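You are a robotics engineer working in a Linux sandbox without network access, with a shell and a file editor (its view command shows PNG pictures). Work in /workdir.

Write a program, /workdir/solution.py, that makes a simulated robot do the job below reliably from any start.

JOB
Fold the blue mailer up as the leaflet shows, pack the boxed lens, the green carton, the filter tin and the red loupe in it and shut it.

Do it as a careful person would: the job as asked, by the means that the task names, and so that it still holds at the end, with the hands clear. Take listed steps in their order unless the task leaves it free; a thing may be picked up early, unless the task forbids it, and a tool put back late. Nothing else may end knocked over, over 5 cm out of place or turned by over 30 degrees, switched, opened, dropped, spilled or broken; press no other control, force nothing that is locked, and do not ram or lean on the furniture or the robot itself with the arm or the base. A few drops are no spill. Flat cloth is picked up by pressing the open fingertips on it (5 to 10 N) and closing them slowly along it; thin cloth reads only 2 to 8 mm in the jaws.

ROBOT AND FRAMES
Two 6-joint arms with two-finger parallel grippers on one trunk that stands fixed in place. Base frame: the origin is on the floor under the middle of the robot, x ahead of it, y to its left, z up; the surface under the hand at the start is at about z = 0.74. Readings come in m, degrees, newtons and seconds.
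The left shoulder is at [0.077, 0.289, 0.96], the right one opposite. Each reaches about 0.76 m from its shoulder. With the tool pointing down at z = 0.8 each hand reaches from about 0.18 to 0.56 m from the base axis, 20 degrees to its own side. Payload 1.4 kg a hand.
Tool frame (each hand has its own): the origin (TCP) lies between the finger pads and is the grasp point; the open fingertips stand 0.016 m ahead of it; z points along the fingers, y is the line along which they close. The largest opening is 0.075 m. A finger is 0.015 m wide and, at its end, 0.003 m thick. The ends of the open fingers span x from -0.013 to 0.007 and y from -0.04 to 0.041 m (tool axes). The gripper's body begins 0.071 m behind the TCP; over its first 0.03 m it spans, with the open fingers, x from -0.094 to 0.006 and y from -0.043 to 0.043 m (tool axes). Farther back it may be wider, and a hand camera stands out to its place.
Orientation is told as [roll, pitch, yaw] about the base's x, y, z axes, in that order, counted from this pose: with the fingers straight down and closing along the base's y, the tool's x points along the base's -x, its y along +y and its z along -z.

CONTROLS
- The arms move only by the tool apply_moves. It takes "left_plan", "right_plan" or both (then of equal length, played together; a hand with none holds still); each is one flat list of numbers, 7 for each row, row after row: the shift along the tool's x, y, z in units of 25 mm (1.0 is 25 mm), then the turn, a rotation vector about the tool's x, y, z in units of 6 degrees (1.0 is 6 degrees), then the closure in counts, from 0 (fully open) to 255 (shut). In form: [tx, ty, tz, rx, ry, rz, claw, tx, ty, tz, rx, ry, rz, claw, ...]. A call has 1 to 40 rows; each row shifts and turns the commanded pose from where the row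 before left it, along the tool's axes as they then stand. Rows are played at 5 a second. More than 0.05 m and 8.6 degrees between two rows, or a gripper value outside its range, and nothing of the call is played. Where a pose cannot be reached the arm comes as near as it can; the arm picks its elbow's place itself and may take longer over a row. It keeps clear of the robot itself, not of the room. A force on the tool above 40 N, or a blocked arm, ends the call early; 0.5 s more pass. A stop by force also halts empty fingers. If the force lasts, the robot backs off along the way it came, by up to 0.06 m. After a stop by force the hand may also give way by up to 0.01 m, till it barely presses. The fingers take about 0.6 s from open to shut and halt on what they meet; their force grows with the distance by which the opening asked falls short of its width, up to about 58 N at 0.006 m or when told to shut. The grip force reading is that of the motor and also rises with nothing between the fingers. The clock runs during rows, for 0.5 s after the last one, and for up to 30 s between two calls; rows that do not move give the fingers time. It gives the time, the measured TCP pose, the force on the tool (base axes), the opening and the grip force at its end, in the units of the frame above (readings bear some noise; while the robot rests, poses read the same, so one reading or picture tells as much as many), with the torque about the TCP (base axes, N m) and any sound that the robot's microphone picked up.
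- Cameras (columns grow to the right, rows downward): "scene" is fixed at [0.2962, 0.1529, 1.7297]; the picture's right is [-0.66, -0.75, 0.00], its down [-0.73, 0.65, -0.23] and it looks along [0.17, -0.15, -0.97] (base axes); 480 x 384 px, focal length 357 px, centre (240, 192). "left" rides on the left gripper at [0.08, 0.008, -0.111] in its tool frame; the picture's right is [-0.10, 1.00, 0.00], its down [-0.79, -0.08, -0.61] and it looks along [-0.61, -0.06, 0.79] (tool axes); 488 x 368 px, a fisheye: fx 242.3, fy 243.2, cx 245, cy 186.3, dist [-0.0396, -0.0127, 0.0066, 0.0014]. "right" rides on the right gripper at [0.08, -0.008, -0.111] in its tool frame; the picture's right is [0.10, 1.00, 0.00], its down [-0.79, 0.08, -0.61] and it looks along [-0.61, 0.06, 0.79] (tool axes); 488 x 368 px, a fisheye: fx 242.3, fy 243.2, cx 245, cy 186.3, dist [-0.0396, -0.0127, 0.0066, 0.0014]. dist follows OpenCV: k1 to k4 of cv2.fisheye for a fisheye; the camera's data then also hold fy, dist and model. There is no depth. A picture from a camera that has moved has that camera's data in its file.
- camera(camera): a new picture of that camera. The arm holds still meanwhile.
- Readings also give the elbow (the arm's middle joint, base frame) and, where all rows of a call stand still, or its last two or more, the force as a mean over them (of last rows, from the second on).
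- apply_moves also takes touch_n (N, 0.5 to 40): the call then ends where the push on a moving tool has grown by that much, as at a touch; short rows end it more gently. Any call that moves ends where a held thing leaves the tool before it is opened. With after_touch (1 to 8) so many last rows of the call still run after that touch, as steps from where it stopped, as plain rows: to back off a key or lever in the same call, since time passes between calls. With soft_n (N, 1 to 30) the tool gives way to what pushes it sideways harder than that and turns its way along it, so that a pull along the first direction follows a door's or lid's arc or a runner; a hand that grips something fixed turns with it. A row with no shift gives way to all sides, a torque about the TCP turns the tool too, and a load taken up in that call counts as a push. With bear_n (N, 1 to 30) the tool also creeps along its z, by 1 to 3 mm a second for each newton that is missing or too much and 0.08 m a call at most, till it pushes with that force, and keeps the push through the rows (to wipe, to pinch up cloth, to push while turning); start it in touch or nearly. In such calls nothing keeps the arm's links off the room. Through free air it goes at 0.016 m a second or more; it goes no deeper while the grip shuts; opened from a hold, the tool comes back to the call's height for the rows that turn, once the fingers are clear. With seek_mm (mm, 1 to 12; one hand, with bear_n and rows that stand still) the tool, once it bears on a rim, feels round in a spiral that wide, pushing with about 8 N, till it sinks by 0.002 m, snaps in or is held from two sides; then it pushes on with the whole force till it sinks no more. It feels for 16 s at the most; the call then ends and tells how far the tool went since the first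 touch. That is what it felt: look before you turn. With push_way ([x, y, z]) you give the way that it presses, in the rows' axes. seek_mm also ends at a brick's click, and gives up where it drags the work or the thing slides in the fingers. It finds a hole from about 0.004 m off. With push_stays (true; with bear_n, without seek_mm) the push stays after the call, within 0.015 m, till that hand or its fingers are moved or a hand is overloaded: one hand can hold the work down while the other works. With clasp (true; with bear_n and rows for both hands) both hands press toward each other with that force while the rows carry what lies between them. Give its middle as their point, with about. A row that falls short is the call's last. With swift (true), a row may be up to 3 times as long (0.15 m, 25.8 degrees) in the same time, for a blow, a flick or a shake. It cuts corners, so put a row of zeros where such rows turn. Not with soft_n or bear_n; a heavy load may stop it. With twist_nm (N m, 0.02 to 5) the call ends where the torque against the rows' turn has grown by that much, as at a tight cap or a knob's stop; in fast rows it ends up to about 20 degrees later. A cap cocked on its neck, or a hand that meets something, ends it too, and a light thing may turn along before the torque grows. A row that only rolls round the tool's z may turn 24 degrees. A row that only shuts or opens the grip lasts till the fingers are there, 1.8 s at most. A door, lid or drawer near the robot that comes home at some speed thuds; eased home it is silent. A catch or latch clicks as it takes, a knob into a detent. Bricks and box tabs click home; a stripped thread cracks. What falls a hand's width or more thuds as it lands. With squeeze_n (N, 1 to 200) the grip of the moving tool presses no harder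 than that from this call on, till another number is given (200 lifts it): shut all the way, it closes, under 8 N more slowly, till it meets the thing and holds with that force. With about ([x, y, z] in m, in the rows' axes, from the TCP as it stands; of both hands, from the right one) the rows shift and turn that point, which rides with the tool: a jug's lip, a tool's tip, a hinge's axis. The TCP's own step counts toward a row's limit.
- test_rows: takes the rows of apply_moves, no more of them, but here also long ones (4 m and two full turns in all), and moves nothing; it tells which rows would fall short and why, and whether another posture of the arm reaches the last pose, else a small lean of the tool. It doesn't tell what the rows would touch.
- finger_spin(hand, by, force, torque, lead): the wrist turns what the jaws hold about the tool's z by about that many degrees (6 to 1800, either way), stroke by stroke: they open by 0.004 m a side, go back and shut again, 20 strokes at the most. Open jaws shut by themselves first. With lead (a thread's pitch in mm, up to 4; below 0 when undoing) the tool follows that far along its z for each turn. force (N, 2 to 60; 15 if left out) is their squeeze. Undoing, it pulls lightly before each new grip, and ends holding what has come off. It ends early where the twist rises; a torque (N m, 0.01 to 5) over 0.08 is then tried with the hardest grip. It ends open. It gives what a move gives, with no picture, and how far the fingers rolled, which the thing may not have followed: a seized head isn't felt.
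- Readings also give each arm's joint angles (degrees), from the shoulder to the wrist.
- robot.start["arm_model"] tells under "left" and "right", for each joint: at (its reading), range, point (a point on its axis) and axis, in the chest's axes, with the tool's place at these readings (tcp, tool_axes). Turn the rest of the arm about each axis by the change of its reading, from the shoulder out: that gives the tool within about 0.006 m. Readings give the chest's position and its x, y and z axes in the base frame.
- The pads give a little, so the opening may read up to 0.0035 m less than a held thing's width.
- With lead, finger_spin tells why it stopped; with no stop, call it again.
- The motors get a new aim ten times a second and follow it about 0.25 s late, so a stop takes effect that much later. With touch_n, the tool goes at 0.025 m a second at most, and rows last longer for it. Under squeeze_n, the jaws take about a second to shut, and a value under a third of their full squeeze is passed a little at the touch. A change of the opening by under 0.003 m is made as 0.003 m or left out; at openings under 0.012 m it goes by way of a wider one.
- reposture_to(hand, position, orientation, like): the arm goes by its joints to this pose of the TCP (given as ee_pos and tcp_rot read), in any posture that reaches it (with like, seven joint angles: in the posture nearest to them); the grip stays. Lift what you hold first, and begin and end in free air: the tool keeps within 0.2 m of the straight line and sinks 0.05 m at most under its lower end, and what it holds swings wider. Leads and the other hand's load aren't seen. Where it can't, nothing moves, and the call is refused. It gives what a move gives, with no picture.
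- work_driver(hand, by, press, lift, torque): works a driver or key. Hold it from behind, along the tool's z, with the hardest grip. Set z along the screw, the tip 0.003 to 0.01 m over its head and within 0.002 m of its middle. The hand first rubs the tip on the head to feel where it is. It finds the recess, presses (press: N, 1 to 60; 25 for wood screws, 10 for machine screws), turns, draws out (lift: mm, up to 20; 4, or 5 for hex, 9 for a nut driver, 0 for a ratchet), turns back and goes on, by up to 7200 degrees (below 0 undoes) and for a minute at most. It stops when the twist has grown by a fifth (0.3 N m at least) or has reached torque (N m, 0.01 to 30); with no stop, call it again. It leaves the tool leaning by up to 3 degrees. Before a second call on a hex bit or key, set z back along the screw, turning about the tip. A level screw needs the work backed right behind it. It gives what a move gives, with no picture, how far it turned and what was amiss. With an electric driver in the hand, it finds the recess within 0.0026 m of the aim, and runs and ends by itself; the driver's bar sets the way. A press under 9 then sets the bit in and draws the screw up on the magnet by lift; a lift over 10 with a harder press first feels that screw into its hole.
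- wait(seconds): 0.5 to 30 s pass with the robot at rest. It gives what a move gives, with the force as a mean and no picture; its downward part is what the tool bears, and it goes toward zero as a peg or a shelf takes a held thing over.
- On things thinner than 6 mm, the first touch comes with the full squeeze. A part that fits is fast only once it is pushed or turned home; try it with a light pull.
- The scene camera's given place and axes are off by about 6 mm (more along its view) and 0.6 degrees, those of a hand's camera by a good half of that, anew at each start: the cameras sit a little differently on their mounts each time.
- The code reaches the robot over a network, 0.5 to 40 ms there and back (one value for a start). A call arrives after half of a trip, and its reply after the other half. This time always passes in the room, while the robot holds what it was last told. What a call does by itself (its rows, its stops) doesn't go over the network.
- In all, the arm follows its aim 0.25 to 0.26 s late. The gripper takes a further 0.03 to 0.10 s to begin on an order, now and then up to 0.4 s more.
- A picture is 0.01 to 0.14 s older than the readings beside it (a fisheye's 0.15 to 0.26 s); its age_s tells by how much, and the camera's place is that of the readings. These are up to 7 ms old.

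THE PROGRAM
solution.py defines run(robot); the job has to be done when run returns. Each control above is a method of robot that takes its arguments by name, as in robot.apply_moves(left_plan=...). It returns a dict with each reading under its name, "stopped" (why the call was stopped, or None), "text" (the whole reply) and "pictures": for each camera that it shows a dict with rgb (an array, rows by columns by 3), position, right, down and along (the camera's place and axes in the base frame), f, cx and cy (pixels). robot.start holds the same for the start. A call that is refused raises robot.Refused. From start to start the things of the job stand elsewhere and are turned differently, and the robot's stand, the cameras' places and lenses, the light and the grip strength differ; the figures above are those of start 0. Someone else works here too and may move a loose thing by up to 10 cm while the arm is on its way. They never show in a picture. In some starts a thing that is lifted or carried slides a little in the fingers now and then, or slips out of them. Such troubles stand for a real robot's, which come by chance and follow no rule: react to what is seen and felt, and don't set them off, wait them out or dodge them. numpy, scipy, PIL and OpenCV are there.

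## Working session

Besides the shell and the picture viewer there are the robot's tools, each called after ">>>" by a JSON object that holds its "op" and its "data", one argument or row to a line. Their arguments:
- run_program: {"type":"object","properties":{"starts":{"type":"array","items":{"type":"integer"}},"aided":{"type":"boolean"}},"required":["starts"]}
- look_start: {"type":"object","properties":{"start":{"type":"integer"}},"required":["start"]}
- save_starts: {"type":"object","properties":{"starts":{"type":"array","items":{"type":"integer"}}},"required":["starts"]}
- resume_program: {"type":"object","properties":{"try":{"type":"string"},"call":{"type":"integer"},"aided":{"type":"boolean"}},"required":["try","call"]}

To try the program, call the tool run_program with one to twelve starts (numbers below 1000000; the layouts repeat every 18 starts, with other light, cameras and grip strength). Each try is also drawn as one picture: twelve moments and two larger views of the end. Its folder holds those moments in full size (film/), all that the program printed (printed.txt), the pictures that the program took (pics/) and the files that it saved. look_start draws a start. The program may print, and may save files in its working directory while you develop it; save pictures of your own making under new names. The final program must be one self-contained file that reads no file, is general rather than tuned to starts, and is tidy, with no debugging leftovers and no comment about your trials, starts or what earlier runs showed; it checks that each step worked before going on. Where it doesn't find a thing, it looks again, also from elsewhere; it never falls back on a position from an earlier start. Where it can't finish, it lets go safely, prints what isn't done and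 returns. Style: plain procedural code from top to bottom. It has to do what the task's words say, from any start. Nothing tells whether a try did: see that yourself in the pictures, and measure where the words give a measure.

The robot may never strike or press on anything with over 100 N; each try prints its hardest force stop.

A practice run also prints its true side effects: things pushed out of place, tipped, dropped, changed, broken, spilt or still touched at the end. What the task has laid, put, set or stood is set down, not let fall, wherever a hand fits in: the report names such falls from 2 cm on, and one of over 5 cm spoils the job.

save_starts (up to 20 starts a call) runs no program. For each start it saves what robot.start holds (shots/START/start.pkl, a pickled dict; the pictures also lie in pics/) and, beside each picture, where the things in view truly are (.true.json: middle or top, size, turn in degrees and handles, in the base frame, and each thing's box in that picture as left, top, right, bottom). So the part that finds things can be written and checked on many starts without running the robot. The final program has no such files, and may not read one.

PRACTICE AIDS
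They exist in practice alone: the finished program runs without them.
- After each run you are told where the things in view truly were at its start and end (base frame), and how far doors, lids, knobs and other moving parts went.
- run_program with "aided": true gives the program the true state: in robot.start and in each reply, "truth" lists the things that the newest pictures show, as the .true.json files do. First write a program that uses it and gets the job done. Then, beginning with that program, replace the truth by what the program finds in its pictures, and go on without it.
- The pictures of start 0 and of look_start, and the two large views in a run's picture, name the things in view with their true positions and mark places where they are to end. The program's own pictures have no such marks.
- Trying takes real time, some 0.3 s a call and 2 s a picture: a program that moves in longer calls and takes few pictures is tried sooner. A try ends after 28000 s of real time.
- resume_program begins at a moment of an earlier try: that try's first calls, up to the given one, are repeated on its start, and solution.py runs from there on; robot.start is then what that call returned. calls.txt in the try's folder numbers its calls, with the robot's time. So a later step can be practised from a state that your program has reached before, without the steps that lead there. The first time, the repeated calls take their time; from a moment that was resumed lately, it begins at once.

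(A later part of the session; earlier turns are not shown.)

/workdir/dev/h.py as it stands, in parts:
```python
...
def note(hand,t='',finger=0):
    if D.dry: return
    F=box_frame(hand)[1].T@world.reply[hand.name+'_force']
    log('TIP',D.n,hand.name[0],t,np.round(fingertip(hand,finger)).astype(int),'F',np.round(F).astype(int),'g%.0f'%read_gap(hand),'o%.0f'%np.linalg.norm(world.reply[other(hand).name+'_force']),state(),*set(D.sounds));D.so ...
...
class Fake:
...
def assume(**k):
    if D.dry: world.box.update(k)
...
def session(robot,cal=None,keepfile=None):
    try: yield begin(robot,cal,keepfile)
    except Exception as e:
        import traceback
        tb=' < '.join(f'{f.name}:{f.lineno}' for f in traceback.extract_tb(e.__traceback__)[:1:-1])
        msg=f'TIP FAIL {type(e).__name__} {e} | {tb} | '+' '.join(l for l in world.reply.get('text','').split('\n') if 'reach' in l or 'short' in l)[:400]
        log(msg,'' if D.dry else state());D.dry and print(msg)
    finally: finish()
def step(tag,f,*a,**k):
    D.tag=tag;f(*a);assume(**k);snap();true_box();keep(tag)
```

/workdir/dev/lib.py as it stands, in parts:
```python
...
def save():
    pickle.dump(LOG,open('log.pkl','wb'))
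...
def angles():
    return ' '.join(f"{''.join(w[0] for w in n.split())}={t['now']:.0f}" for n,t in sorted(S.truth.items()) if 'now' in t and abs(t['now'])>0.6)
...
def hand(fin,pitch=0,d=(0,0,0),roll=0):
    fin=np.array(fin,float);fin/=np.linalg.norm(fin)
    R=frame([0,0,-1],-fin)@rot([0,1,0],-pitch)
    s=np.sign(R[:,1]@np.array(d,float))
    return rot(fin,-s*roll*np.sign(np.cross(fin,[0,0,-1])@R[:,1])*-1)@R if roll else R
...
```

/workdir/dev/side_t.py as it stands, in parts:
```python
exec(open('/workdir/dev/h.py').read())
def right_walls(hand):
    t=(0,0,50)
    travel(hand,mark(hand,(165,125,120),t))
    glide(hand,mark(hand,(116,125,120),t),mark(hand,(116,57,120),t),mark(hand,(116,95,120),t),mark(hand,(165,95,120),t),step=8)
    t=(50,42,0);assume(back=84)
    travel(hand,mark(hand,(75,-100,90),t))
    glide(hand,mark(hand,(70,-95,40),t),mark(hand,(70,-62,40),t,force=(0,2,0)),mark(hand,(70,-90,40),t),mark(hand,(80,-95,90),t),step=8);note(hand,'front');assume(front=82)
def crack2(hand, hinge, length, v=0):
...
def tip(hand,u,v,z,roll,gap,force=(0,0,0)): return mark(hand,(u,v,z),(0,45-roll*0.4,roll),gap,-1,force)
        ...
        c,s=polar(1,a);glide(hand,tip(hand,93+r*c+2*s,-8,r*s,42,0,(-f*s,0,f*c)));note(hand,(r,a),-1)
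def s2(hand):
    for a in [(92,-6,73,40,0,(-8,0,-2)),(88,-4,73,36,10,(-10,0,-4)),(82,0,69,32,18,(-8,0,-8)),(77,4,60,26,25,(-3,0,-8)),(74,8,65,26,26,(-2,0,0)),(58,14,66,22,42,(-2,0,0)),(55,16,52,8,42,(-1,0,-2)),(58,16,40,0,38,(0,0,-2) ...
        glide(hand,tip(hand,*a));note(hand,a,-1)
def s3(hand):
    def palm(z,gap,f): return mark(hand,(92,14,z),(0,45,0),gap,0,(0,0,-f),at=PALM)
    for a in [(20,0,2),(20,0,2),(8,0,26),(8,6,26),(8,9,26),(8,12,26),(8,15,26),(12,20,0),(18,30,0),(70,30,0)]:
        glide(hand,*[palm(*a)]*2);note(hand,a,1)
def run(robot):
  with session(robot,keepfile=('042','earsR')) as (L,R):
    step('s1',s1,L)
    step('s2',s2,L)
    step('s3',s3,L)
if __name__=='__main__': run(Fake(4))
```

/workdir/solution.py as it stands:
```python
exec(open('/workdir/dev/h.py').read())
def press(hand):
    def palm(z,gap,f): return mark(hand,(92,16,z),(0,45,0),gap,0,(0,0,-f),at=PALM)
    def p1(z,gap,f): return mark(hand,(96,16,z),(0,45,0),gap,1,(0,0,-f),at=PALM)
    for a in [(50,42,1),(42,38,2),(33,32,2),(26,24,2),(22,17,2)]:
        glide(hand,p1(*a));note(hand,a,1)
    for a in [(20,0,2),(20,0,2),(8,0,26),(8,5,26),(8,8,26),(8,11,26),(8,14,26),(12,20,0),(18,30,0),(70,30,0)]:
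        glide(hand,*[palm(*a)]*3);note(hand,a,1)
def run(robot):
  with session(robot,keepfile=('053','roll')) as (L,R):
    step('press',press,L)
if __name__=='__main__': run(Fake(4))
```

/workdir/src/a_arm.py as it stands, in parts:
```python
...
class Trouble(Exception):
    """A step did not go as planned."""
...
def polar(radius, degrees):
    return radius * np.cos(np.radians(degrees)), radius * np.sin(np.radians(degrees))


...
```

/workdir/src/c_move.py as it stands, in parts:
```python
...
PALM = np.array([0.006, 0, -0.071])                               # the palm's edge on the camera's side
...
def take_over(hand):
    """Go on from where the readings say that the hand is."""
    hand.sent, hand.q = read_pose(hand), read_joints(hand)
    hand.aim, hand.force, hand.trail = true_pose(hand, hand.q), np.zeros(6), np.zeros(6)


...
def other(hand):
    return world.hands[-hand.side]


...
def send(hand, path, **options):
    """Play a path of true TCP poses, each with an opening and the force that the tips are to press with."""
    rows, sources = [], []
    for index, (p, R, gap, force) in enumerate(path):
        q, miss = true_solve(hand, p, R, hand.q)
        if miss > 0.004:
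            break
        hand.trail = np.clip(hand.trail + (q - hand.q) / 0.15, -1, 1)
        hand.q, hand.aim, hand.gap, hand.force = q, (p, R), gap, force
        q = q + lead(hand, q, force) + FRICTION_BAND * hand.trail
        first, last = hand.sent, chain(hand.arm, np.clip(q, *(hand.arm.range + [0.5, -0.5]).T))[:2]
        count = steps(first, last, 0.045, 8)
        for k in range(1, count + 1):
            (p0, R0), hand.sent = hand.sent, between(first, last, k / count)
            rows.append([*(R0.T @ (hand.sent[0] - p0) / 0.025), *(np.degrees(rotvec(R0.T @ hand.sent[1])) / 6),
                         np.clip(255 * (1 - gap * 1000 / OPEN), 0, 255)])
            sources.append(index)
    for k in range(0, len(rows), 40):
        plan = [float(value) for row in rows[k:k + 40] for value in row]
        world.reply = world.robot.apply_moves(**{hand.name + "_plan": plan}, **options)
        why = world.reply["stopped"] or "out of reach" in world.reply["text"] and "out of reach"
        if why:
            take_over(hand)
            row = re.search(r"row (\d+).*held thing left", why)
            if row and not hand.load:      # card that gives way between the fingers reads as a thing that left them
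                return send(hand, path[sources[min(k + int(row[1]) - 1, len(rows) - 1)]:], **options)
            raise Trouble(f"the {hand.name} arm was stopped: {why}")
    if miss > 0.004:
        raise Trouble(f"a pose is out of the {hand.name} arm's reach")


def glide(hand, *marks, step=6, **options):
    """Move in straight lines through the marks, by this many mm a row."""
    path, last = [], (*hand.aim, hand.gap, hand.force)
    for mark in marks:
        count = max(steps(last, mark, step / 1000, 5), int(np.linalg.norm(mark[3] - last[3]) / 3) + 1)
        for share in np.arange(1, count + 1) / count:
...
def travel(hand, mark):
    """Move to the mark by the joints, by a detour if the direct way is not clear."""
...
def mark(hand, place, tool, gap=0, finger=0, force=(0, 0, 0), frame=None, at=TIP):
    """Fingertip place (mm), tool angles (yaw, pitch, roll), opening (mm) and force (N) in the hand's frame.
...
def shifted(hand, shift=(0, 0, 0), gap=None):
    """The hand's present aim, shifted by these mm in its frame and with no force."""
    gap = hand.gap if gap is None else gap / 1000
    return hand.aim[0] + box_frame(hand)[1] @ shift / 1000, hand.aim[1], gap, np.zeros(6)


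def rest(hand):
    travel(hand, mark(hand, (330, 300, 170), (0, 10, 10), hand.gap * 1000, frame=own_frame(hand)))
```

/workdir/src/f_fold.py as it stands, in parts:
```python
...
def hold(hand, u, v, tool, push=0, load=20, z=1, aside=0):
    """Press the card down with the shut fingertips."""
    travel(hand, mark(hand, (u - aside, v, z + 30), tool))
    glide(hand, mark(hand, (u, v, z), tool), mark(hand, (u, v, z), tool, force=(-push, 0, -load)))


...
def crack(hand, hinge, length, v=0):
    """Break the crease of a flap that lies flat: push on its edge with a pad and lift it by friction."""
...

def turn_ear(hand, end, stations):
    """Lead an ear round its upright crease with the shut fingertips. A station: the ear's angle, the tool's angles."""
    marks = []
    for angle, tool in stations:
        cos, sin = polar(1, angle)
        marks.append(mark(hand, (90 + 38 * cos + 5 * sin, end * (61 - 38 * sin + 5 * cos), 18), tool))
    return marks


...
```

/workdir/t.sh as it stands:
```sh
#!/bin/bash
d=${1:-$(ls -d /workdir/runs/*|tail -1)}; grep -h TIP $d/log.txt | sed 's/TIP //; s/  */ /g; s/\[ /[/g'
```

```bash
cd /workdir; ./t.sh
```

```text
173 l (50, 42, 1) [99 19 51] F [2 -1 2] g42 o24 front=81 back=79 tuck=85 fearR=85 bearR=86 fearL=89 bearL=89 outerL=87 topL=12 innerL=106 X=390 yaw=-90
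174 l (42, 38, 2) [98 19 41] F [0 1 1] g36 o25 outerL=89 topL=14 innerL=118
175 l (33, 32, 2) [97 18 33] F [-1 0 2] g33 o24 topL=16 innerL=127
176 l (26, 24, 2) [97 18 30] F [1 -3 7] g25 o24 topL=25
177 l (22, 17, 2) [97 18 29] F [1 -5 8] g19 o27 topL=37 innerL=124
178 l (20, 0, 2) [97 19 28] F [2 -4 10] g8 o26 back=81 topL=54
179 l (20, 0, 2) [96 18 27] F [0 -4 7] g8 o26 topL=56
FAIL Trouble the left arm was stopped: stopped in row 10 (left hand): the force on the tool passed its limit at 42 N (the readings are from after the stop); the commanded pose is now the measured one | send:86 < send:82 < glide:99 < press:8 < step:129 | topL=58 innerL=122
```

```bash
cd /workdir; sed -i 's/\[(20,0,2),(20,0,2),(8,0,26),(8,5,26),(8,8,26),(8,11,26),(8,14,26),(12,20,0),(18,30,0),(70,30,0)\]/[(10,17,4),(10,17,22),(10,0,22),(10,6,22),(10,8,22),(10,11,22),(10,14,22),(10,24,22),(10,0,22),(10,8,22),(10,11,22),(10,14,22),(12,20,0),(18,30,0),(70,30,0)]/' solution.py; cd /tmp && python3 /workdir/solution.py
```

```text
  near ('press', 'l', 'innerL') (-11, array([92, 16, 11]))
```

>>> {"op": "resume_program", "data": {
  "try": "053_start4",
  "call": 171,
  "aided": true
}}

```text
start 4: the program ran to its end; ended at 460 s after 24 calls; force stops 0; side effects: mailer left roll is still touched; picture: runs/065_start4/film.png
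truly, at the start (base frame, m): blue mailer middle [0.368, 0.029, 0.741], turned -2.0 degrees; boxed lens middle [0.557, 0.261, 0.753], turned -4.0 degrees; blue mailer inside top [0.368, 0.033, 0.743], turned -2.0 degrees; green carton middle [0.381, 0.359, 0.751], turned -169.0 degrees; filter tin middle [0.271, -0.317, 0.75], turned -48.0 degrees; red loupe middle [0.526, -0.381, 0.754], turned -46.0 degrees; blue mailer lid middle [0.374, 0.204, 0.741], turned to -0.0 degrees (shut 90.0, open 0.0); blue mailer back wall middle [0.371, 0.117, 0.741], turned to -0.0 degrees (shut 90.0, open 0.0); blue mailer left lid wing middle [0.271, 0.209, 0.741], turned to 0.0 degrees (shut 90.0, open 0.0); blue mailer front wall middle [0.364, -0.058, 0.741], turned to 0.0 degrees (shut 90.0, open 0.0); blue mailer left back ear middle [0.255, 0.12, 0.741], turned to 0.0 degrees (shut 90.0, open 0.0); blue mailer tuck flap middle [0.377, 0.286, 0.741], turned to -0.0 degrees (shut 90.0, open 0.0); blue mailer right lid wing middle [0.478, 0.201, 0.741], turned to 0.0 degrees (shut 90.0, open 0.0); blue mailer right back ear middle [0.487, 0.111, 0.741], turned to 0.0 degrees (shut 90.0, open 0.0); blue mailer right front ear middle [0.48, -0.062, 0.741], turned to -0.0 degrees (shut 90.0, open 0.0); blue mailer left front ear middle [0.248, -0.053, 0.741], turned to -0.0 degrees (shut 90.0, open 0.0)
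truly, at the end (base frame, m): blue mailer middle [0.389, 0.0, 0.741], turned -89.0 degrees; boxed lens middle [0.557, 0.261, 0.753], turned -4.0 degrees; green carton middle [0.381, 0.36, 0.751], turned -169.0 degrees; filter tin middle [0.271, -0.317, 0.75], turned -48.0 degrees; red loupe middle [0.526, -0.381, 0.754], turned -46.0 degrees; blue mailer left wall top middle [0.387, 0.109, 0.8], turned to 34.5 degrees (shut 90.0, open 0.0); blue mailer left inner wall middle [0.387, 0.08, 0.799], turned to 81.0 degrees (shut 90.0, open 0.0); blue mailer left outer wall middle [0.387, 0.101, 0.769], turned to 73.0 degrees (shut 90.0, open 0.0); blue mailer left back ear middle [0.425, 0.092, 0.773], turned to 85.8 degrees (shut 90.0, open 0.0); blue mailer left front ear middle [0.35, 0.091, 0.773], turned to 86.0 degrees (shut 90.0, open 0.0); blue mailer front wall middle [0.326, -0.001, 0.77], turned to 82.1 degrees (shut 90.0, open 0.0); blue mailer back wall middle [0.452, 0.001, 0.77], turned to 81.2 degrees (shut 90.0, open 0.0); blue mailer right front ear middle [0.353, -0.093, 0.773], turned to 84.3 degrees (shut 90.0, open 0.0); blue mailer right back ear middle [0.428, -0.092, 0.773], turned to 85.7 degrees (shut 90.0, open 0.0); blue mailer left lid wing middle [0.463, 0.104, 0.857], turned to 0.9 degrees (shut 90.0, open 0.0); blue mailer right outer wall middle [0.391, -0.123, 0.742], turned to 0.5 degrees (shut 90.0, open 0.0)
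truly, parts that move: blue mailer lid turns from 90 (shut) to 0 (open) degrees: -0 at the start, -0 to -0 on the way, -0 at the end; blue mailer back wall turns from 90 (shut) to 0 (open) degrees: -0 at the start, -0 to 83 on the way, 81.2 at the end; blue mailer left lid wing turns from 90 (shut) to 0 (open) degrees: 0 at the start, 0 to 0.9 on the way, 0.9 at the end; blue mailer front wall turns from 90 (shut) to 0 (open) degrees: 0 at the start, 0 to 82.7 on the way, 82.1 at the end; blue mailer left back ear turns from 90 (shut) to 0 (open) degrees: 0 at the start, 0 to 90 on the way, 85.8 at the end; blue mailer tuck flap turns from 90 (shut) to 0 (open) degrees: -0 at the start, -0 to -0 on the way, -0 at the end; blue mailer right lid wing turns from 90 (shut) to 0 (open) degrees: 0 at the start, 0 to 0 on the way, 0 at the end; blue mailer right back ear turns from 90 (shut) to 0 (open) degrees: 0 at the start, 0 to 86.1 on the way, 85.7 at the end
```

```bash
cd /workdir; ./t.sh | tail -16
```

```text
179 l (10, 17, 4) [98 23 19] F [0 0 5] g17 o1 back=81 topL=46 innerL=122 Y=2
181 l (10, 17, 22) [102 21 11] F [-2 4 15] g17 o1 topL=49 Y=4
182 l (10, 0, 22) [102 21 11] F [-1 4 16] g8 o0 outerL=90 topL=57
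183 l (10, 6, 22) [102 20 10] F [-2 4 14] g9 o0 topL=58
184 l (10, 8, 22) [102 20 10] F [-2 4 15] g9 o2 innerL=120
185 l (10, 11, 22) [102 19 10] F [-1 4 16] g11 o1 front=82 topL=61 innerL=117
186 l (10, 14, 22) [102 19 10] F [-2 3 14] g14 o1 back=82 innerL=114
187 l (10, 24, 22) [104 19 10] F [-2 4 14] g24 o1 innerL=105
188 l (10, 0, 22) [103 18 9] F [0 2 16] g8 o1 topL=65 innerL=115
189 l (10, 8, 22) [103 18 9] F [-1 2 16] g8 o1 
190 l (10, 11, 22) [103 18 9] F [0 4 16] g11 o1 topL=66 innerL=112
191 l (10, 14, 22) [103 17 9] F [-2 4 15] g14 o1 innerL=108
192 l (12, 20, 0) [102 15 10] F [0 1 -1] g20 o0 topL=55 innerL=113 Y=6
193 l (18, 30, 0) [109 10 13] F [0 0 0] g30 o1 outerL=89 topL=46 X=386 Y=13
194 l (70, 30, 0) [110 10 65] F [0 -1 0] g30 o0 fearL=86 bearL=86 outerL=73 topL=34 innerL=81 X=389 Y=0
== keep press call 195 
```

```bash
cd /workdir; ./t.sh | head -6; sed -n '172,182p' runs/065_start4/calls.txt; grep -n "held thing\|commanded" -r runs/065_start4/*.txt | head -5
```

```text
173 l (50, 42, 1) [99 19 50] F [2 -1 2] g42 o24 front=81 back=79 tuck=85 fearR=85 bearR=86 fearL=89 bearL=89 outerL=87 topL=12 innerL=107 X=390 yaw=-90
174 l (42, 38, 2) [97 18 41] F [1 1 2] g36 o24 outerL=89 topL=14 innerL=120
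175 l (33, 32, 2) [98 18 33] F [-1 0 2] g33 o24 topL=16 innerL=127
176 l (26, 24, 2) [97 18 31] F [1 -5 9] g25 o23 topL=24
177 l (22, 17, 2) [98 18 30] F [2 -5 10] g19 o27 topL=36 innerL=124
179 l (10, 17, 4) [98 23 19] F [0 0 5] g17 o1 back=81 topL=46 innerL=122 Y=2
172 426.6 s wait
173 428.4 s apply_moves
174 429.5 s apply_moves
175 430.6 s apply_moves
176 431.6 s apply_moves
177 432.9 s apply_moves
178 435.3 s apply_moves
179 436.0 s apply_moves
180 438.4 s apply_moves
181 439.8 s apply_moves
182 441.1 s apply_moves
```

```bash
cd /workdir; python3 - <<'E'
s=open('src/c_move.py').read()
old=s[s.index('        why = world.reply["stopped"]'):s.index('    if miss > 0.004:\n        raise')]
new='''        why = world.reply["stopped"]
        if why:                            # a stop makes both arms slack
            partner = other(hand)
            pressing = (*partner.aim, partner.gap, partner.force)
            take_over(hand)
            take_over(partner)
            row = re.search(r"row (\\d+).*held thing left", why)
            if row and not hand.load:      # card that gives way between the fingers reads as a thing that left them
                if pressing[3].any():
                    glide(partner, pressing)
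                return send(hand, path[sources[min(k + int(row[1]) - 1, len(rows) - 1)]:], **options)
            raise Trouble(f"the {hand.name} arm was stopped: {why}")
        if "out of reach" in world.reply["text"]:
            take_over(hand)
            raise Trouble(f"a pose is out of the {hand.name} arm's reach")
'''
open('src/c_move.py','w').write(s.replace(old,new))
s=open('dev/side_t.py').read()
s=s[:s.index('def s2')]+'''def s2(hand):
    for a in [(92,-6,73,40,0,(-7,0,-2)),(88,-4,73,38,0,(-9,0,-4)),(83,0,69,36,0,(-6,0,-8)),(78,4,61,32,0,(-3,0,-9)),(74,8,67,25,0,(-1,0,-2)),(62,12,68,5,0,(-2,0,-2)),(60,14,66,0,54,(-1,0,-2)),(57,16,52,0,54,(0,0,-2)),(58,16,42,0,42,(0,0,-2)),(64,16,32,0,33,(0,0,-2)),(72,16,24,0,25,(0,0,-2)),(77,16,18,0,20,(0,0,-2))]:
        glide(hand,tip(hand,*a));note(hand,a,-1)
def s3(hand):
    def palm(z,gap,f): return mark(hand,(90,14,z),(0,45,0),gap,0,(0,0,-f),at=PALM)
    for a in [(14,18,3),(14,0,3),(12,0,22),(12,7,22),(12,10,22),(12,14,22),(12,20,0),(18,30,0),(70,30,0)]:
        glide(hand,*[palm(*a)]*3);note(hand,a,1)
def run(robot):
  with session(robot,keepfile=('063','s1')) as (L,R):
    glide(R,mark(R,(25,0,1),(82,42,-10),force=(-3,0,-14)))
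    step('s2',s2,L)
    step('s3',s3,L)
if __name__=='__main__': run(Fake(4))
'''
open('solution.py','w').write(s)
E
cd /tmp && python3 /workdir/solution.py
```

```text
  near ('', 'r', 'tuck') (-5, array([25,  0,  1]))
  near ('s2', 'l', 'innerL') (-11, array([87, 16, 18]))
  near ('s2', 'l', 'tuck') (4, array([85, 15, 57]))
  near ('s3', 'l', 'innerL') (-11, array([90, 14, 12]))
```

>>> {"op": "resume_program", "data": {
  "try": "063_start4",
  "call": 152,
  "aided": true
}}

```text
start 4: the program ran to its end; ended at 438 s after 29 calls; force stops 0; side effects: mailer is still touched; mailer left inner is still touched; picture: runs/066_start4/film.png
truly, at the start (base frame, m): blue mailer middle [0.368, 0.029, 0.741], turned -2.0 degrees; boxed lens middle [0.557, 0.261, 0.753], turned -4.0 degrees; blue mailer inside top [0.368, 0.033, 0.743], turned -2.0 degrees; green carton middle [0.381, 0.359, 0.751], turned -169.0 degrees; filter tin middle [0.271, -0.317, 0.75], turned -48.0 degrees; red loupe middle [0.526, -0.381, 0.754], turned -46.0 degrees; blue mailer lid middle [0.374, 0.204, 0.741], turned to -0.0 degrees (shut 90.0, open 0.0); blue mailer back wall middle [0.371, 0.117, 0.741], turned to -0.0 degrees (shut 90.0, open 0.0); blue mailer left lid wing middle [0.271, 0.209, 0.741], turned to 0.0 degrees (shut 90.0, open 0.0); blue mailer front wall middle [0.364, -0.058, 0.741], turned to 0.0 degrees (shut 90.0, open 0.0); blue mailer left back ear middle [0.255, 0.12, 0.741], turned to 0.0 degrees (shut 90.0, open 0.0); blue mailer tuck flap middle [0.377, 0.286, 0.741], turned to -0.0 degrees (shut 90.0, open 0.0); blue mailer right lid wing middle [0.478, 0.201, 0.741], turned to 0.0 degrees (shut 90.0, open 0.0); blue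 mailer right back ear middle [0.487, 0.111, 0.741], turned to 0.0 degrees (shut 90.0, open 0.0); blue mailer right front ear middle [0.48, -0.062, 0.741], turned to -0.0 degrees (shut 90.0, open 0.0); blue mailer left front ear middle [0.248, -0.053, 0.741], turned to -0.0 degrees (shut 90.0, open 0.0)
truly, at the end (base frame, m): blue mailer middle [0.39, -0.01, 0.741], turned -90.0 degrees; boxed lens middle [0.557, 0.261, 0.753], turned -4.0 degrees; blue mailer inside top [0.394, -0.01, 0.743], turned -90.0 degrees; green carton middle [0.381, 0.36, 0.751], turned -169.0 degrees; filter tin middle [0.271, -0.317, 0.75], turned -48.0 degrees; red loupe middle [0.526, -0.381, 0.754], turned -46.0 degrees; blue mailer left inner wall middle [0.39, 0.103, 0.811], turned to 11.1 degrees (shut 90.0, open 0.0); blue mailer left wall top middle [0.39, 0.123, 0.786], turned to 72.8 degrees (shut 90.0, open 0.0); blue mailer left back ear middle [0.428, 0.082, 0.773], turned to 85.6 degrees (shut 90.0, open 0.0); blue mailer front wall middle [0.327, -0.01, 0.77], turned to 81.7 degrees (shut 90.0, open 0.0); blue mailer left outer wall middle [0.39, 0.104, 0.762], turned to 45.7 degrees (shut 90.0, open 0.0); blue mailer left front ear middle [0.353, 0.083, 0.773], turned to 83.1 degrees (shut 90.0, open 0.0); blue mailer back wall middle [0.455, -0.009, 0.77], turned to 79.9 degrees (shut 90.0, open 0.0); blue mailer left lid wing middle [0.47, 0.094, 0.856], turned to 0.9 degrees (shut 90.0, open 0.0); blue mailer right front ear middle [0.354, -0.102, 0.773], turned to 84.5 degrees (shut 90.0, open 0.0); blue mailer right back ear middle [0.429, -0.101, 0.773], turned to 85.9 degrees (shut 90.0, open 0.0)
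truly, parts that move: blue mailer lid turns from 90 (shut) to 0 (open) degrees: -0 at the start, -0 to 0.1 on the way, 0.1 at the end; blue mailer back wall turns from 90 (shut) to 0 (open) degrees: -0 at the start, -0 to 85.2 on the way, 79.9 at the end; blue mailer left lid wing turns from 90 (shut) to 0 (open) degrees: 0 at the start, 0 to 1 on the way, 0.9 at the end; blue mailer front wall turns from 90 (shut) to 0 (open) degrees: 0 at the start, 0 to 92.3 on the way, 81.7 at the end; blue mailer left back ear turns from 90 (shut) to 0 (open) degrees: 0 at the start, 0 to 118.2 on the way, 85.6 at the end; blue mailer tuck flap turns from 90 (shut) to 0 (open) degrees: -0 at the start, -0 to -0 on the way, -0 at the end; blue mailer right lid wing turns from 90 (shut) to 0 (open) degrees: 0 at the start, 0 to 0.9 on the way, 0.9 at the end; blue mailer right back ear turns from 90 (shut) to 0 (open) degrees: 0 at the start, 0 to 86.1 on the way, 85.9 at the end
```

```bash
cd /workdir; ./t.sh
```

```text
155 l (92, -6, 73, 40, 0, (-7, 0, -2)) [83 -7 76] F [4 0 0] g0 o23 front=81 back=83 tuck=85 fearR=85 bearR=86 fearL=101 bearL=106 outerL=92 topL=11 innerL=27 X=390 yaw=-90
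156 l (88, -4, 73, 38, 0, (-9, 0, -4)) [79 -7 74] F [5 1 1] g0 o23 fearL=108 bearL=118 topL=18 innerL=31
157 l (83, 0, 69, 36, 0, (-6, 0, -8)) [73 -7 65] F [3 -1 6] g0 o21 bearL=115 topL=52 innerL=33
158 l (78, 4, 61, 32, 0, (-3, 0, -9)) [68 -5 56] F [1 0 6] g0 o21 fearL=100 bearL=104 topL=70 innerL=39
159 l (74, 8, 67, 25, 0, (-1, 0, -2)) [67 1 66] F [0 -1 1] g0 o22 fearL=88 bearL=89 outerL=85 topL=64 innerL=30
160 l (62, 12, 68, 5, 0, (-2, 0, -2)) [55 6 65] F [2 -1 2] g0 o23 back=82 fearL=92 bearL=91 outerL=90 topL=62
161 l (60, 14, 66, 0, 54, (-1, 0, -2)) [59 14 68] F [1 0 2] g54 o23 fearL=83 bearL=86 outerL=62 topL=54 innerL=23
162 l (57, 16, 52, 0, 54, (0, 0, -2)) [74 14 48] F [3 -2 5] g54 o21 outerL=41 topL=75 innerL=26
163 l (58, 16, 42, 0, 42, (0, 0, -2)) [92 13 35] F [6 -2 5] g42 o22 fearL=78 outerL=28 topL=94
164 l (64, 16, 32, 0, 33, (0, 0, -2)) [105 13 24] F [5 0 5] g33 o23 back=83 bearL=68 outerL=10 topL=103 innerL=24
167 l (72, 16, 24, 0, 25, (0, 0, -2)) [118 12 19] F [9 1 5] g24 o21 fearL=66 bearL=52 outerL=1 topL=101 innerL=20
168 l (77, 16, 18, 0, 20, (0, 0, -2)) [122 13 18] F [6 -6 18] g21 o20 back=85 fearL=62 bearL=49 topL=105 innerL=14
== keep s2 call 169 
170 l (14, 18, 3) [144 11 21] F [6 -9 18] g19 o21 fearL=60 topL=108 innerL=11
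171 l (14, 0, 3) [147 11 22] F [8 -6 19] g4 o22 fearL=65 bearL=66 innerL=-1
172 l (12, 0, 22) [152 12 18] F [6 -7 34] g4 o18 topL=110
173 l (12, 7, 22) [154 20 15] F [8 0 27] g7 o20 front=92 topL=100 innerL=6
174 l (12, 10, 22) [155 21 16] F [11 1 26] g10 o21 fearL=69 innerL=9
175 l (12, 14, 22) [154 23 15] F [9 1 25] g14 o20 fearL=76 innerL=11
176 l (12, 20, 0) [148 21 13] F [8 1 5] g19 o23 front=91 back=82 fearL=85 bearL=73 topL=109 innerL=8
177 l (18, 30, 0) [145 21 23] F [7 2 1] g31 o22 front=82 fearL=83 bearL=83 outerL=10 innerL=10
180 l (70, 30, 0) [105 15 72] F [1 0 1] g30 o18 back=80 bearL=86 outerL=46 topL=73 Y=-10
== keep s3 call 181 
```

```bash
cd /workdir; cat > solution.py <<'E'
exec(open('/workdir/dev/h.py').read())
s=open('/workdir/dev/side_t.py').read();exec(s[s.index('def right_walls'):s.index('def tip')])
def pad(hand,u,z,roll=42,gap=75,force=(0,0,0),v=-8): return mark(hand,(u,v,z),(0,45-roll*0.4,roll),gap,1,force)
def s1(hand):
    hold(other(hand), 25, 0, (82, 42, -10), push=5)
    right_walls(hand)
    crack2(hand,155,60)
    glide(hand,pad(hand,235,50),pad(hand,230,2),pad(hand,203,3),step=8)
    M=[]
    for r,a,f in [(108,12,1),(106,25,2),(100,38,2),(90,52,2),(80,66,3),(75,80,3),(75,88,4)]:
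        c,s=polar(1,a);M.append(pad(hand,93+r*c+2*s,r*s,force=(-f*s,0,f*c)))
    glide(hand,*M);note(hand,'up',1)
    glide(hand,*[pad(hand,u,z,force=f) for u,z,f in [(92,74,(-9,0,-3)),(90,73,(-11,0,-5)),(84,69,(-8,0,-9)),(79,62,(-4,0,-11)),(79,62,(-4,0,-11))]]);note(hand,'top',1)
    glide(hand,*[pad(hand,*a) for a in [(86,66),(120,70),(152,45),(145,18)]],step=8);note(hand,'rest',1)
    glide(hand,*[pad(hand,*a) for a in [(126,30,42,75,(-2,0,1)),(110,40,46,75,(-3,0,1)),(101,44,48,75,(-3,0,0)),(101,44,42,55,(-3,0,0),5),(99,46,25,48,(-2,1,0),14)]]);note(hand,'down',1)
def s2(hand):
    for z,gap,f in [(46,45,3),(39,42,5),(30,36,6),(22,30,5),(18,22,3)]:
        glide(hand,pad(hand,98,z,0,gap,(0,0,-f),14));note(hand,(z,gap),1)
def s3(hand):
    def palm(z,gap,f): return mark(hand,(90,14,z),(0,45,0),gap,0,(0,0,-f),at=PALM)
    for a in [(15,18,3),(15,0,3),(13,0,22),(13,7,22),(13,10,22),(13,14,22),(13,20,0),(18,30,0),(70,30,0)]:
        glide(hand,*[palm(*a)]*3);note(hand,a,1)
def run(robot):
  with session(robot,keepfile=('042','earsR')) as (L,R):
    step('s1',s1,L)
    step('s2',s2,L)
    step('s3',s3,L)
if __name__=='__main__': run(Fake(4))
E
cd /tmp && python3 /workdir/solution.py
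```

```text
  near ('s1', 'l', 'wingL') (-6, array([116,  95, 120]))
  near ('s1', 'l', 'front') (2, array([ 70, -69,  40]))
  near ('s1', 'l', 'tuck') (2, array([51, -8, 87]))
  near ('s2', 'l', 'tuck') (-3, array([76, 14, 51]))
  near ('s2', 'l', 'bearL') (2, array([87, 14, 18]))
  near ('s3', 'l', 'bearL') (-3, array([90, 14, 15]))
  near ('s3', 'l', 'fearL') (-4, array([90, 14, 13]))
  near ('s3', 'l', 'tuck') (3, array([90, 14, 53]))
```

>>> {"op": "resume_program", "data": {
  "try": "042_start4",
  "call": 131,
  "aided": true
}}

```text
start 4: the program ran to its end; ended at 407 s after 19 calls; force stops 1, the hardest at 40 N; side effects: mailer left inner is still touched; mailer flap is still touched; picture: runs/067_start4/film.png
truly, at the start (base frame, m): blue mailer middle [0.368, 0.029, 0.741], turned -2.0 degrees; boxed lens middle [0.557, 0.261, 0.753], turned -4.0 degrees; blue mailer inside top [0.368, 0.033, 0.743], turned -2.0 degrees; green carton middle [0.381, 0.359, 0.751], turned -169.0 degrees; filter tin middle [0.271, -0.317, 0.75], turned -48.0 degrees; red loupe middle [0.526, -0.381, 0.754], turned -46.0 degrees; blue mailer lid middle [0.374, 0.204, 0.741], turned to -0.0 degrees (shut 90.0, open 0.0); blue mailer back wall middle [0.371, 0.117, 0.741], turned to -0.0 degrees (shut 90.0, open 0.0); blue mailer left lid wing middle [0.271, 0.209, 0.741], turned to 0.0 degrees (shut 90.0, open 0.0); blue mailer front wall middle [0.364, -0.058, 0.741], turned to 0.0 degrees (shut 90.0, open 0.0); blue mailer left back ear middle [0.255, 0.12, 0.741], turned to 0.0 degrees (shut 90.0, open 0.0); blue mailer tuck flap middle [0.377, 0.286, 0.741], turned to -0.0 degrees (shut 90.0, open 0.0); blue mailer right lid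 wing middle [0.478, 0.201, 0.741], turned to 0.0 degrees (shut 90.0, open 0.0); blue mailer right back ear middle [0.487, 0.111, 0.741], turned to 0.0 degrees (shut 90.0, open 0.0); blue mailer right front ear middle [0.48, -0.062, 0.741], turned to -0.0 degrees (shut 90.0, open 0.0); blue mailer left front ear middle [0.248, -0.053, 0.741], turned to -0.0 degrees (shut 90.0, open 0.0)
truly, at the end (base frame, m): blue mailer middle [0.395, -0.002, 0.741], turned -93.0 degrees; boxed lens middle [0.557, 0.261, 0.753], turned -4.0 degrees; blue mailer inside top [0.399, -0.002, 0.743], turned -93.0 degrees; green carton middle [0.381, 0.36, 0.751], turned -169.0 degrees; filter tin middle [0.271, -0.317, 0.75], turned -48.0 degrees; red loupe middle [0.526, -0.381, 0.754], turned -46.0 degrees; blue mailer left wall top middle [0.402, 0.105, 0.799], turned to 71.2 degrees (shut 90.0, open 0.0); blue mailer left inner wall middle [0.4, 0.075, 0.805], turned to 28.3 degrees (shut 90.0, open 0.0); blue mailer left back ear middle [0.439, 0.088, 0.773], turned to 85.8 degrees (shut 90.0, open 0.0); blue mailer left outer wall middle [0.401, 0.1, 0.769], turned to 72.9 degrees (shut 90.0, open 0.0); blue mailer left lid wing middle [0.481, 0.097, 0.856], turned to 1.0 degrees (shut 90.0, open 0.0); blue mailer front wall middle [0.332, 0.002, 0.77], turned to 80.0 degrees (shut 90.0, open 0.0); blue mailer right front ear middle [0.352, -0.092, 0.773], turned to 84.6 degrees (shut 90.0, open 0.0); blue mailer back wall middle [0.46, -0.006, 0.77], turned to 79.7 degrees (shut 90.0, open 0.0); blue mailer right back ear middle [0.428, -0.096, 0.773], turned to 86.0 degrees (shut 90.0, open 0.0); blue mailer left front ear middle [0.363, 0.092, 0.773], turned to 85.4 degrees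 (shut 90.0, open 0.0)
truly, parts that move: blue mailer lid turns from 90 (shut) to 0 (open) degrees: -0 at the start, -0 to 0.1 on the way, 0.1 at the end; blue mailer back wall turns from 90 (shut) to 0 (open) degrees: -0 at the start, -0 to 83.7 on the way, 79.7 at the end; blue mailer left lid wing turns from 90 (shut) to 0 (open) degrees: 0 at the start, 0 to 1 on the way, 1 at the end; blue mailer front wall turns from 90 (shut) to 0 (open) degrees: 0 at the start, 0 to 82 on the way, 80 at the end; blue mailer left back ear turns from 90 (shut) to 0 (open) degrees: 0 at the start, 0 to 90.7 on the way, 85.8 at the end; blue mailer tuck flap turns from 90 (shut) to 0 (open) degrees: -0 at the start, -0 to -0 on the way, -0 at the end; blue mailer right lid wing turns from 90 (shut) to 0 (open) degrees: 0 at the start, 0 to 0.9 on the way, 0.9 at the end; blue mailer right back ear turns from 90 (shut) to 0 (open) degrees: 0 at the start, 0 to 86.1 on the way, 86 at the end
```

```bash
cd /workdir; ./t.sh
```

```text
138 l front [81 -94 90] F [0 0 -2] g0 o26 front=82 back=84 tuck=85 fearR=85 bearR=86 fearL=83 bearL=86 X=390 yaw=-90
141 l crack [193 -1 45] F [9 0 2] g57 o25 topL=13 innerL=35
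142 l rest [237 -2 43] F [-1 1 -1] g57 o25 topL=-0 innerL=14
145 l up [87 -7 82] F [1 -1 -1] g75 o26 fearL=90 outerL=90 topL=5 innerL=20
146 l top [75 -5 59] F [0 1 8] g74 o25 bearL=89 outerL=86 topL=75 innerL=37
147 l rest [146 -9 17] F [0 1 0] g75 o25 fearL=83 bearL=86 outerL=46 topL=38 innerL=16
148 l down [95 12 49] F [1 -2 -1] g48 o25 front=80 back=82 fearL=93 bearL=91 outerL=90 topL=58 innerL=24
== keep s1 call 149 
FAIL Trouble the left arm was stopped: stopped in row 6 (right hand): the force on the tool passed its limit at 40 N (the readings are from after the stop); the commanded pose is now the measured one | send:91 < send:82 < glide:107 < s2:18 < step:129 | back=80 fearL=85 bearL=86 outerL=73 topL=71 innerL=28 X=395 Y=-2 yaw=-93
```

```bash
cd /workdir; ls runs/067_start4 runs/067_start4/film; sed -n '/^def hand_balls/,/^def ball_gap/p' src/a_arm.py; python3 -c "
from PIL import Image
import glob
f=sorted(glob.glob('/workdir/runs/067_start4/film/*.png'))[-1];im=Image.open(f);print(im.size);im.crop((60,120,360,384)).resize((1200,1056),Image.LANCZOS).save('/tmp/v.png')"
```

```text
runs/067_start4:
calls.txt
film
film.png
keep_s1.pkl
log.txt
pics
pics.pkl
printed.txt
solution.py

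runs/067_start4/film:
00_334s.png
01_334s.png
02_334s.png
03_356s.png
04_356s.png
05_380s.png
06_380s.png
07_401s.png
08_401s.png
09_405s.png
10_405s.png
11_407s.png
def hand_balls(gap):
    """Balls (x, y, z, radius) that cover the gripper, in the tool frame."""
    balls = []
    for side in (-1, 1):
        y = side * (gap * 500 + np.array([2, 4, 6, 5, 9, 7, 12, 9]))
        balls += [[3, y[0], 10, 4], [-1, y[1], 0, 7], [-5, y[2], -15, 10], [-20, y[3], -17, 8]]
        balls += beads([-6, y[4], -33], [-40, y[5], -35], 11, 3) + beads([-7, y[6], -52], [-68, y[7], -54], 13, 4)
    for y in (-31, 0, 31):
        balls += beads([-7, y, -78], [-81, y, -78], 15, 4)
    balls += beads([-44, 0, -110], [-44, 0, -165], 33, 3) + beads([0, 0, -135], [62, 0, -122], 11, 4)
    return np.array(balls + [[88, 0, -119, 22]]) / 1000


def arm_balls(hand, q, gap):
    """Balls that cover gripper, wrist and forearm, in the base frame."""
    p, R, _, joints = chain(hand.true, q)
    balls = hand_balls(gap)
    wrist = p + R @ [-0.044, 0, -0.166]
    arm = beads(joints[2], joints[3], 0.042, 7) + beads(joints[3], wrist, 0.042, 3)
    arm += beads(joints[4], joints[4] + 0.9 * (joints[4] - wrist), 0.042, 2)
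    return np.vstack([np.c_[balls[:, :3] @ R.T + p, balls[:, 3]], arm])


def ball_gap(a, b):
(640, 400)
```

View /tmp/v.png

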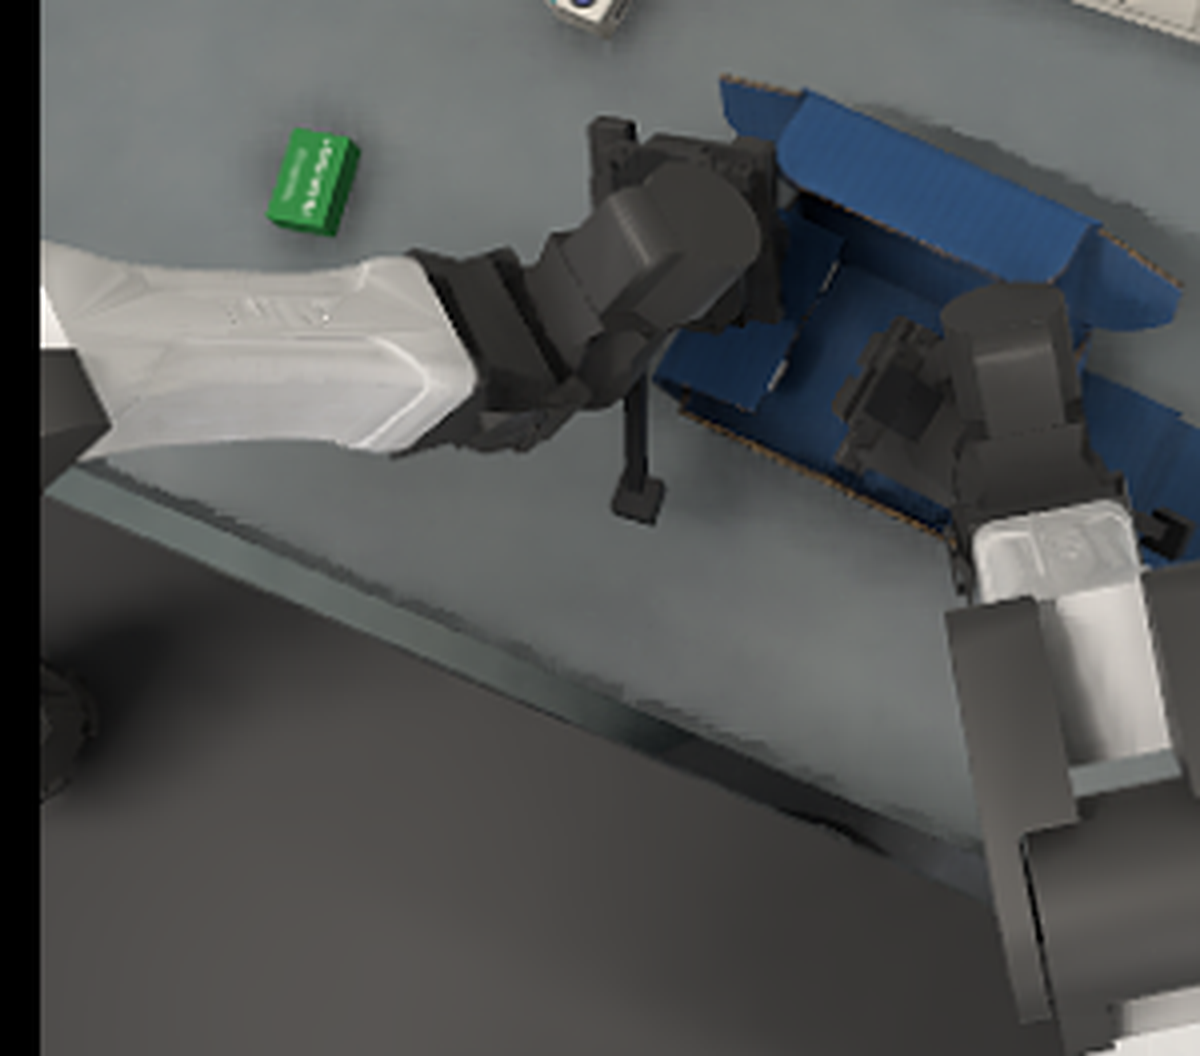

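```bash
cd /workdir; python3 - <<'E'
s=open('src/f_fold.py').read()
s=s[:s.index('def turn_ear')]+'''def hold_front(hand, load=12, push=0):
    """Take the front wall, which sets it upright, and press the mailer down by it."""
    def grip(v, z, gap, force=(0, 0, 0)):
        return mark(hand, (40, v, z), (90, 42, 0), gap, force=force)

    if hand.gap > 0 or not hand.force.any():
        travel(hand, grip(-65, 95, 45))
        glide(hand, grip(-63, 20, 45), step=12)
        glide(hand, *[grip(-59, 20, 0)] * 4)
        world.box["front"] = 90
    glide(hand, grip(-59, 20, 0), grip(-59, 20, 0, (-push, 0, -load)))
    note(hand, 'front')


def leave_front(hand):
    glide(hand, shifted(hand), *[shifted(hand, gap=35)] * 3)
    glide(hand, shifted(hand, (0, -3, 75)), step=15)
    rest(hand)


def turn_ear(hand, end, stations):
    """Lead an ear round its upright crease with the shut fingertips. A station: the ear's angle, the tool's angles."""
    marks = []
    for angle, tool in stations:
        cos, sin = polar(1, angle)
        marks.append(mark(hand, (90 + 38 * cos + 5 * sin, end * (61 - 38 * sin + 5 * cos), 18), tool))
    glide(hand, *marks)
    note(hand, 'ear')
    tool = stations[4][1]
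    glide(hand, *marks[-2:-5:-1], mark(hand, (135, end * 10, 18), tool), mark(hand, (150, -10, 90), tool), step=10)
    note(hand, 'left')


def fold_back_ear(hand):
    travel(hand, mark(hand, (200, 100, 60), (0, 0, 50)))
    glide(hand, mark(hand, (160, 100, 18), (0, 0, 50)), step=12)
    turn_ear(hand, 1, [(-45, (0, 0, 50)), (0, (0, 0, 50)), (30, (0, 0, 50)), (60, (0, 10, 45)), (90, (0, 25, 35)),
                       (120, (0, 40, 25)), (150, (0, 45, 20)), (175, (0, 45, 20))])


def fold_front_ear(hand):
    travel(hand, mark(hand, (125, -105, 80), (50, 42, 0)))
    turn_ear(hand, -1, [(-55, (50, 42, 0)), (0, (50, 42, 0)), (30, (45, 42, 0)), (60, (35, 35, 10)), (90, (20, 20, 20)),
                        (120, (10, 14, 25)), (150, (0, 12, 28)), (175, (0, 12, 28))])


def right_back_wall(hand):
    """Push the back wall upright from behind the lid's wing: if it leans, its ear stands too high for the side wall."""
    travel(hand, mark(hand, (165, 125, 120), (0, 0, 50)))
    glide(hand, *(mark(hand, (u, v, 120), (0, 0, 50)) for u, v in ((116, 125), (116, 57), (116, 95), (165, 95))), step=8)


def pad(hand, u, z, force=(0, 0, 0), roll=42, gap=OPEN, v=-8):
    """A mark for the outer fingertip at a side wall."""
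    return mark(hand, (u, v, z), (0, 45 - 0.4 * roll, roll), gap, 1, force)


def raise_side(hand):
    """Stand a cracked side up, and push just above its narrow top, so that the first crease of the two folds."""
    travel(hand, pad(hand, 235, 60))
    glide(hand, pad(hand, 230, 2), pad(hand, 203, 3), step=8)
    marks = []
    for radius, angle, force in ((108, 12, 1), (106, 25, 2), (100, 38, 2), (90, 52, 2), (80, 66, 3), (75, 80, 3), (75, 88, 4)):
        cos, sin = polar(1, angle)
        marks.append(pad(hand, 93 + radius * cos + 2 * sin, radius * sin, (-force * sin, 0, force * cos)))
    glide(hand, *marks)
    note(hand, 'up', 1)
    glide(hand, pad(hand, 92, 74, (-9, 0, -3)), pad(hand, 90, 73, (-11, 0, -5)), pad(hand, 84, 69, (-8, 0, -9)),
          *[pad(hand, 79, 62, (-4, 0, -11))] * 2)
    note(hand, 'top', 1)
    glide(hand, pad(hand, 86, 66), pad(hand, 120, 70), pad(hand, 152, 45), step=8)
    note(hand, 'rest', 1)


def roll_side(hand):
    """Hold the outer wall up with one finger and lead the inner wall down with the other."""
    glide(hand, pad(hand, 145, 18), step=8)
    glide(hand, pad(hand, 126, 30, (-2, 0, 1)), pad(hand, 110, 40, (-3, 0, 1), 46), pad(hand, 101, 44, (-3, 0, 0), 48),
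          pad(hand, 101, 44, (-3, 0, 0), 42, 55, 5), pad(hand, 99, 46, (-2, 1, 0), 25, 48, 14))
    note(hand, 'straddle', 1)
    for z, gap, load in ((46, 45, 3), (39, 42, 5), (30, 36, 6), (22, 30, 5), (18, 22, 3)):
        glide(hand, pad(hand, 98, z, (0, 0, -load), 0, gap, 14))
        note(hand, (z, gap), 1)


def lock_side(hand):
    """Pinch the wall, so that its tabs stand over their slots, press on its top with the palm and ease the grip."""
    def palm(z, gap, load):
        return mark(hand, (90, 14, z), (0, 45, 0), gap, force=(0, 0, -load), at=PALM)

    for a in [(15, 18, 3), (15, 0, 3), (13, 0, 22), (13, 7, 22), (13, 10, 22), (13, 14, 22), (13, 20, 0), (18, 30, 0), (70, 30, 0)]:
        glide(hand, *[palm(*a)] * 3)
        note(hand, a, 1)
'''
open('src/f_fold.py','w').write(s)
E
cat > solution.py <<'E'
exec(open('/workdir/dev/h.py').read())
def ears(hand):
    hold_front(other(hand))
    s='L' if hand.side>0 else 'R'
    fold_back_ear(hand);world.box['bear'+s]=88
    fold_front_ear(hand);world.box['fear'+s]=88
def side(hand):
    s='L' if hand.side>0 else 'R'
    right_back_wall(hand);assume(back=84)
    hold_front(other(hand),20,5)
    crack(hand,155,60,-35)
    hold_front(other(hand))
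    raise_side(hand)
def run(robot):
  with session(robot,keepfile=('042','turn')) as (L,R):
    step('earsL',ears,L)
    rest(L);leave_front(R)
    step('earsR',ears,R)
    step('sideR',side,R)
    step('rollR',roll_side,R)
    step('lockR',lock_side,R)
if __name__=='__main__': run(Fake(4))
E
cd /tmp && python3 /workdir/solution.py
```

```text
  near ('earsL', 'r', 'front') (-7, array([ 40, -59,  20]))
  near ('earsL', 'l', 'bearL') (-4, array([128,  66,  18]))
  near ('earsL', 'l', 'wingL') (4, array([100,  25,  18]))
  near ('earsL', 'l', 'trunk') (10, array([ 125, -105,   80]))
  near ('earsL', 'l', 'fearL') (-8, array([121, -76,  18]))
  near ('earsL', 'l', 'front') (-4, array([ 53, -53,  18]))
  near ('earsR', 'l', 'front') (-3, array([ 40, -59,  20]))
  near ('earsR', 'r', 'bearR') (-5, array([127,  61,  18]))
  near ('earsR', 'r', 'wingR') (2, array([100,  25,  18]))
  near ('earsR', 'r', 'trunk') (12, array([ 125, -105,   80]))
  near ('earsR', 'r', 'fearR') (-9, array([128, -66,  18]))
  near ('earsR', 'r', 'front') (-3, array([ 53, -53,  18]))
  near ('sideR', 'r', 'wingR') (-6, array([116,  72, 120]))
  near ('sideR', 'l', 'front') (-3, array([ 40, -59,  20]))
  near ('sideR', 'r', 'tuck') (1, array([51, -8, 87]))
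  near ('rollR', 'r', 'tuck') (-5, array([76, 14, 51]))
  near ('rollR', 'r', 'bearR') (2, array([87, 14, 18]))
  near ('lockR', 'r', 'bearR') (-4, array([90, 14, 15]))
  near ('lockR', 'r', 'tuck') (2, array([90, 14, 53]))
```

```bash
cd /workdir; sed -i 's/crack(hand,155,60,-35)/crack(hand,155,63,-35)/' solution.py
```

```text
(no output)
```

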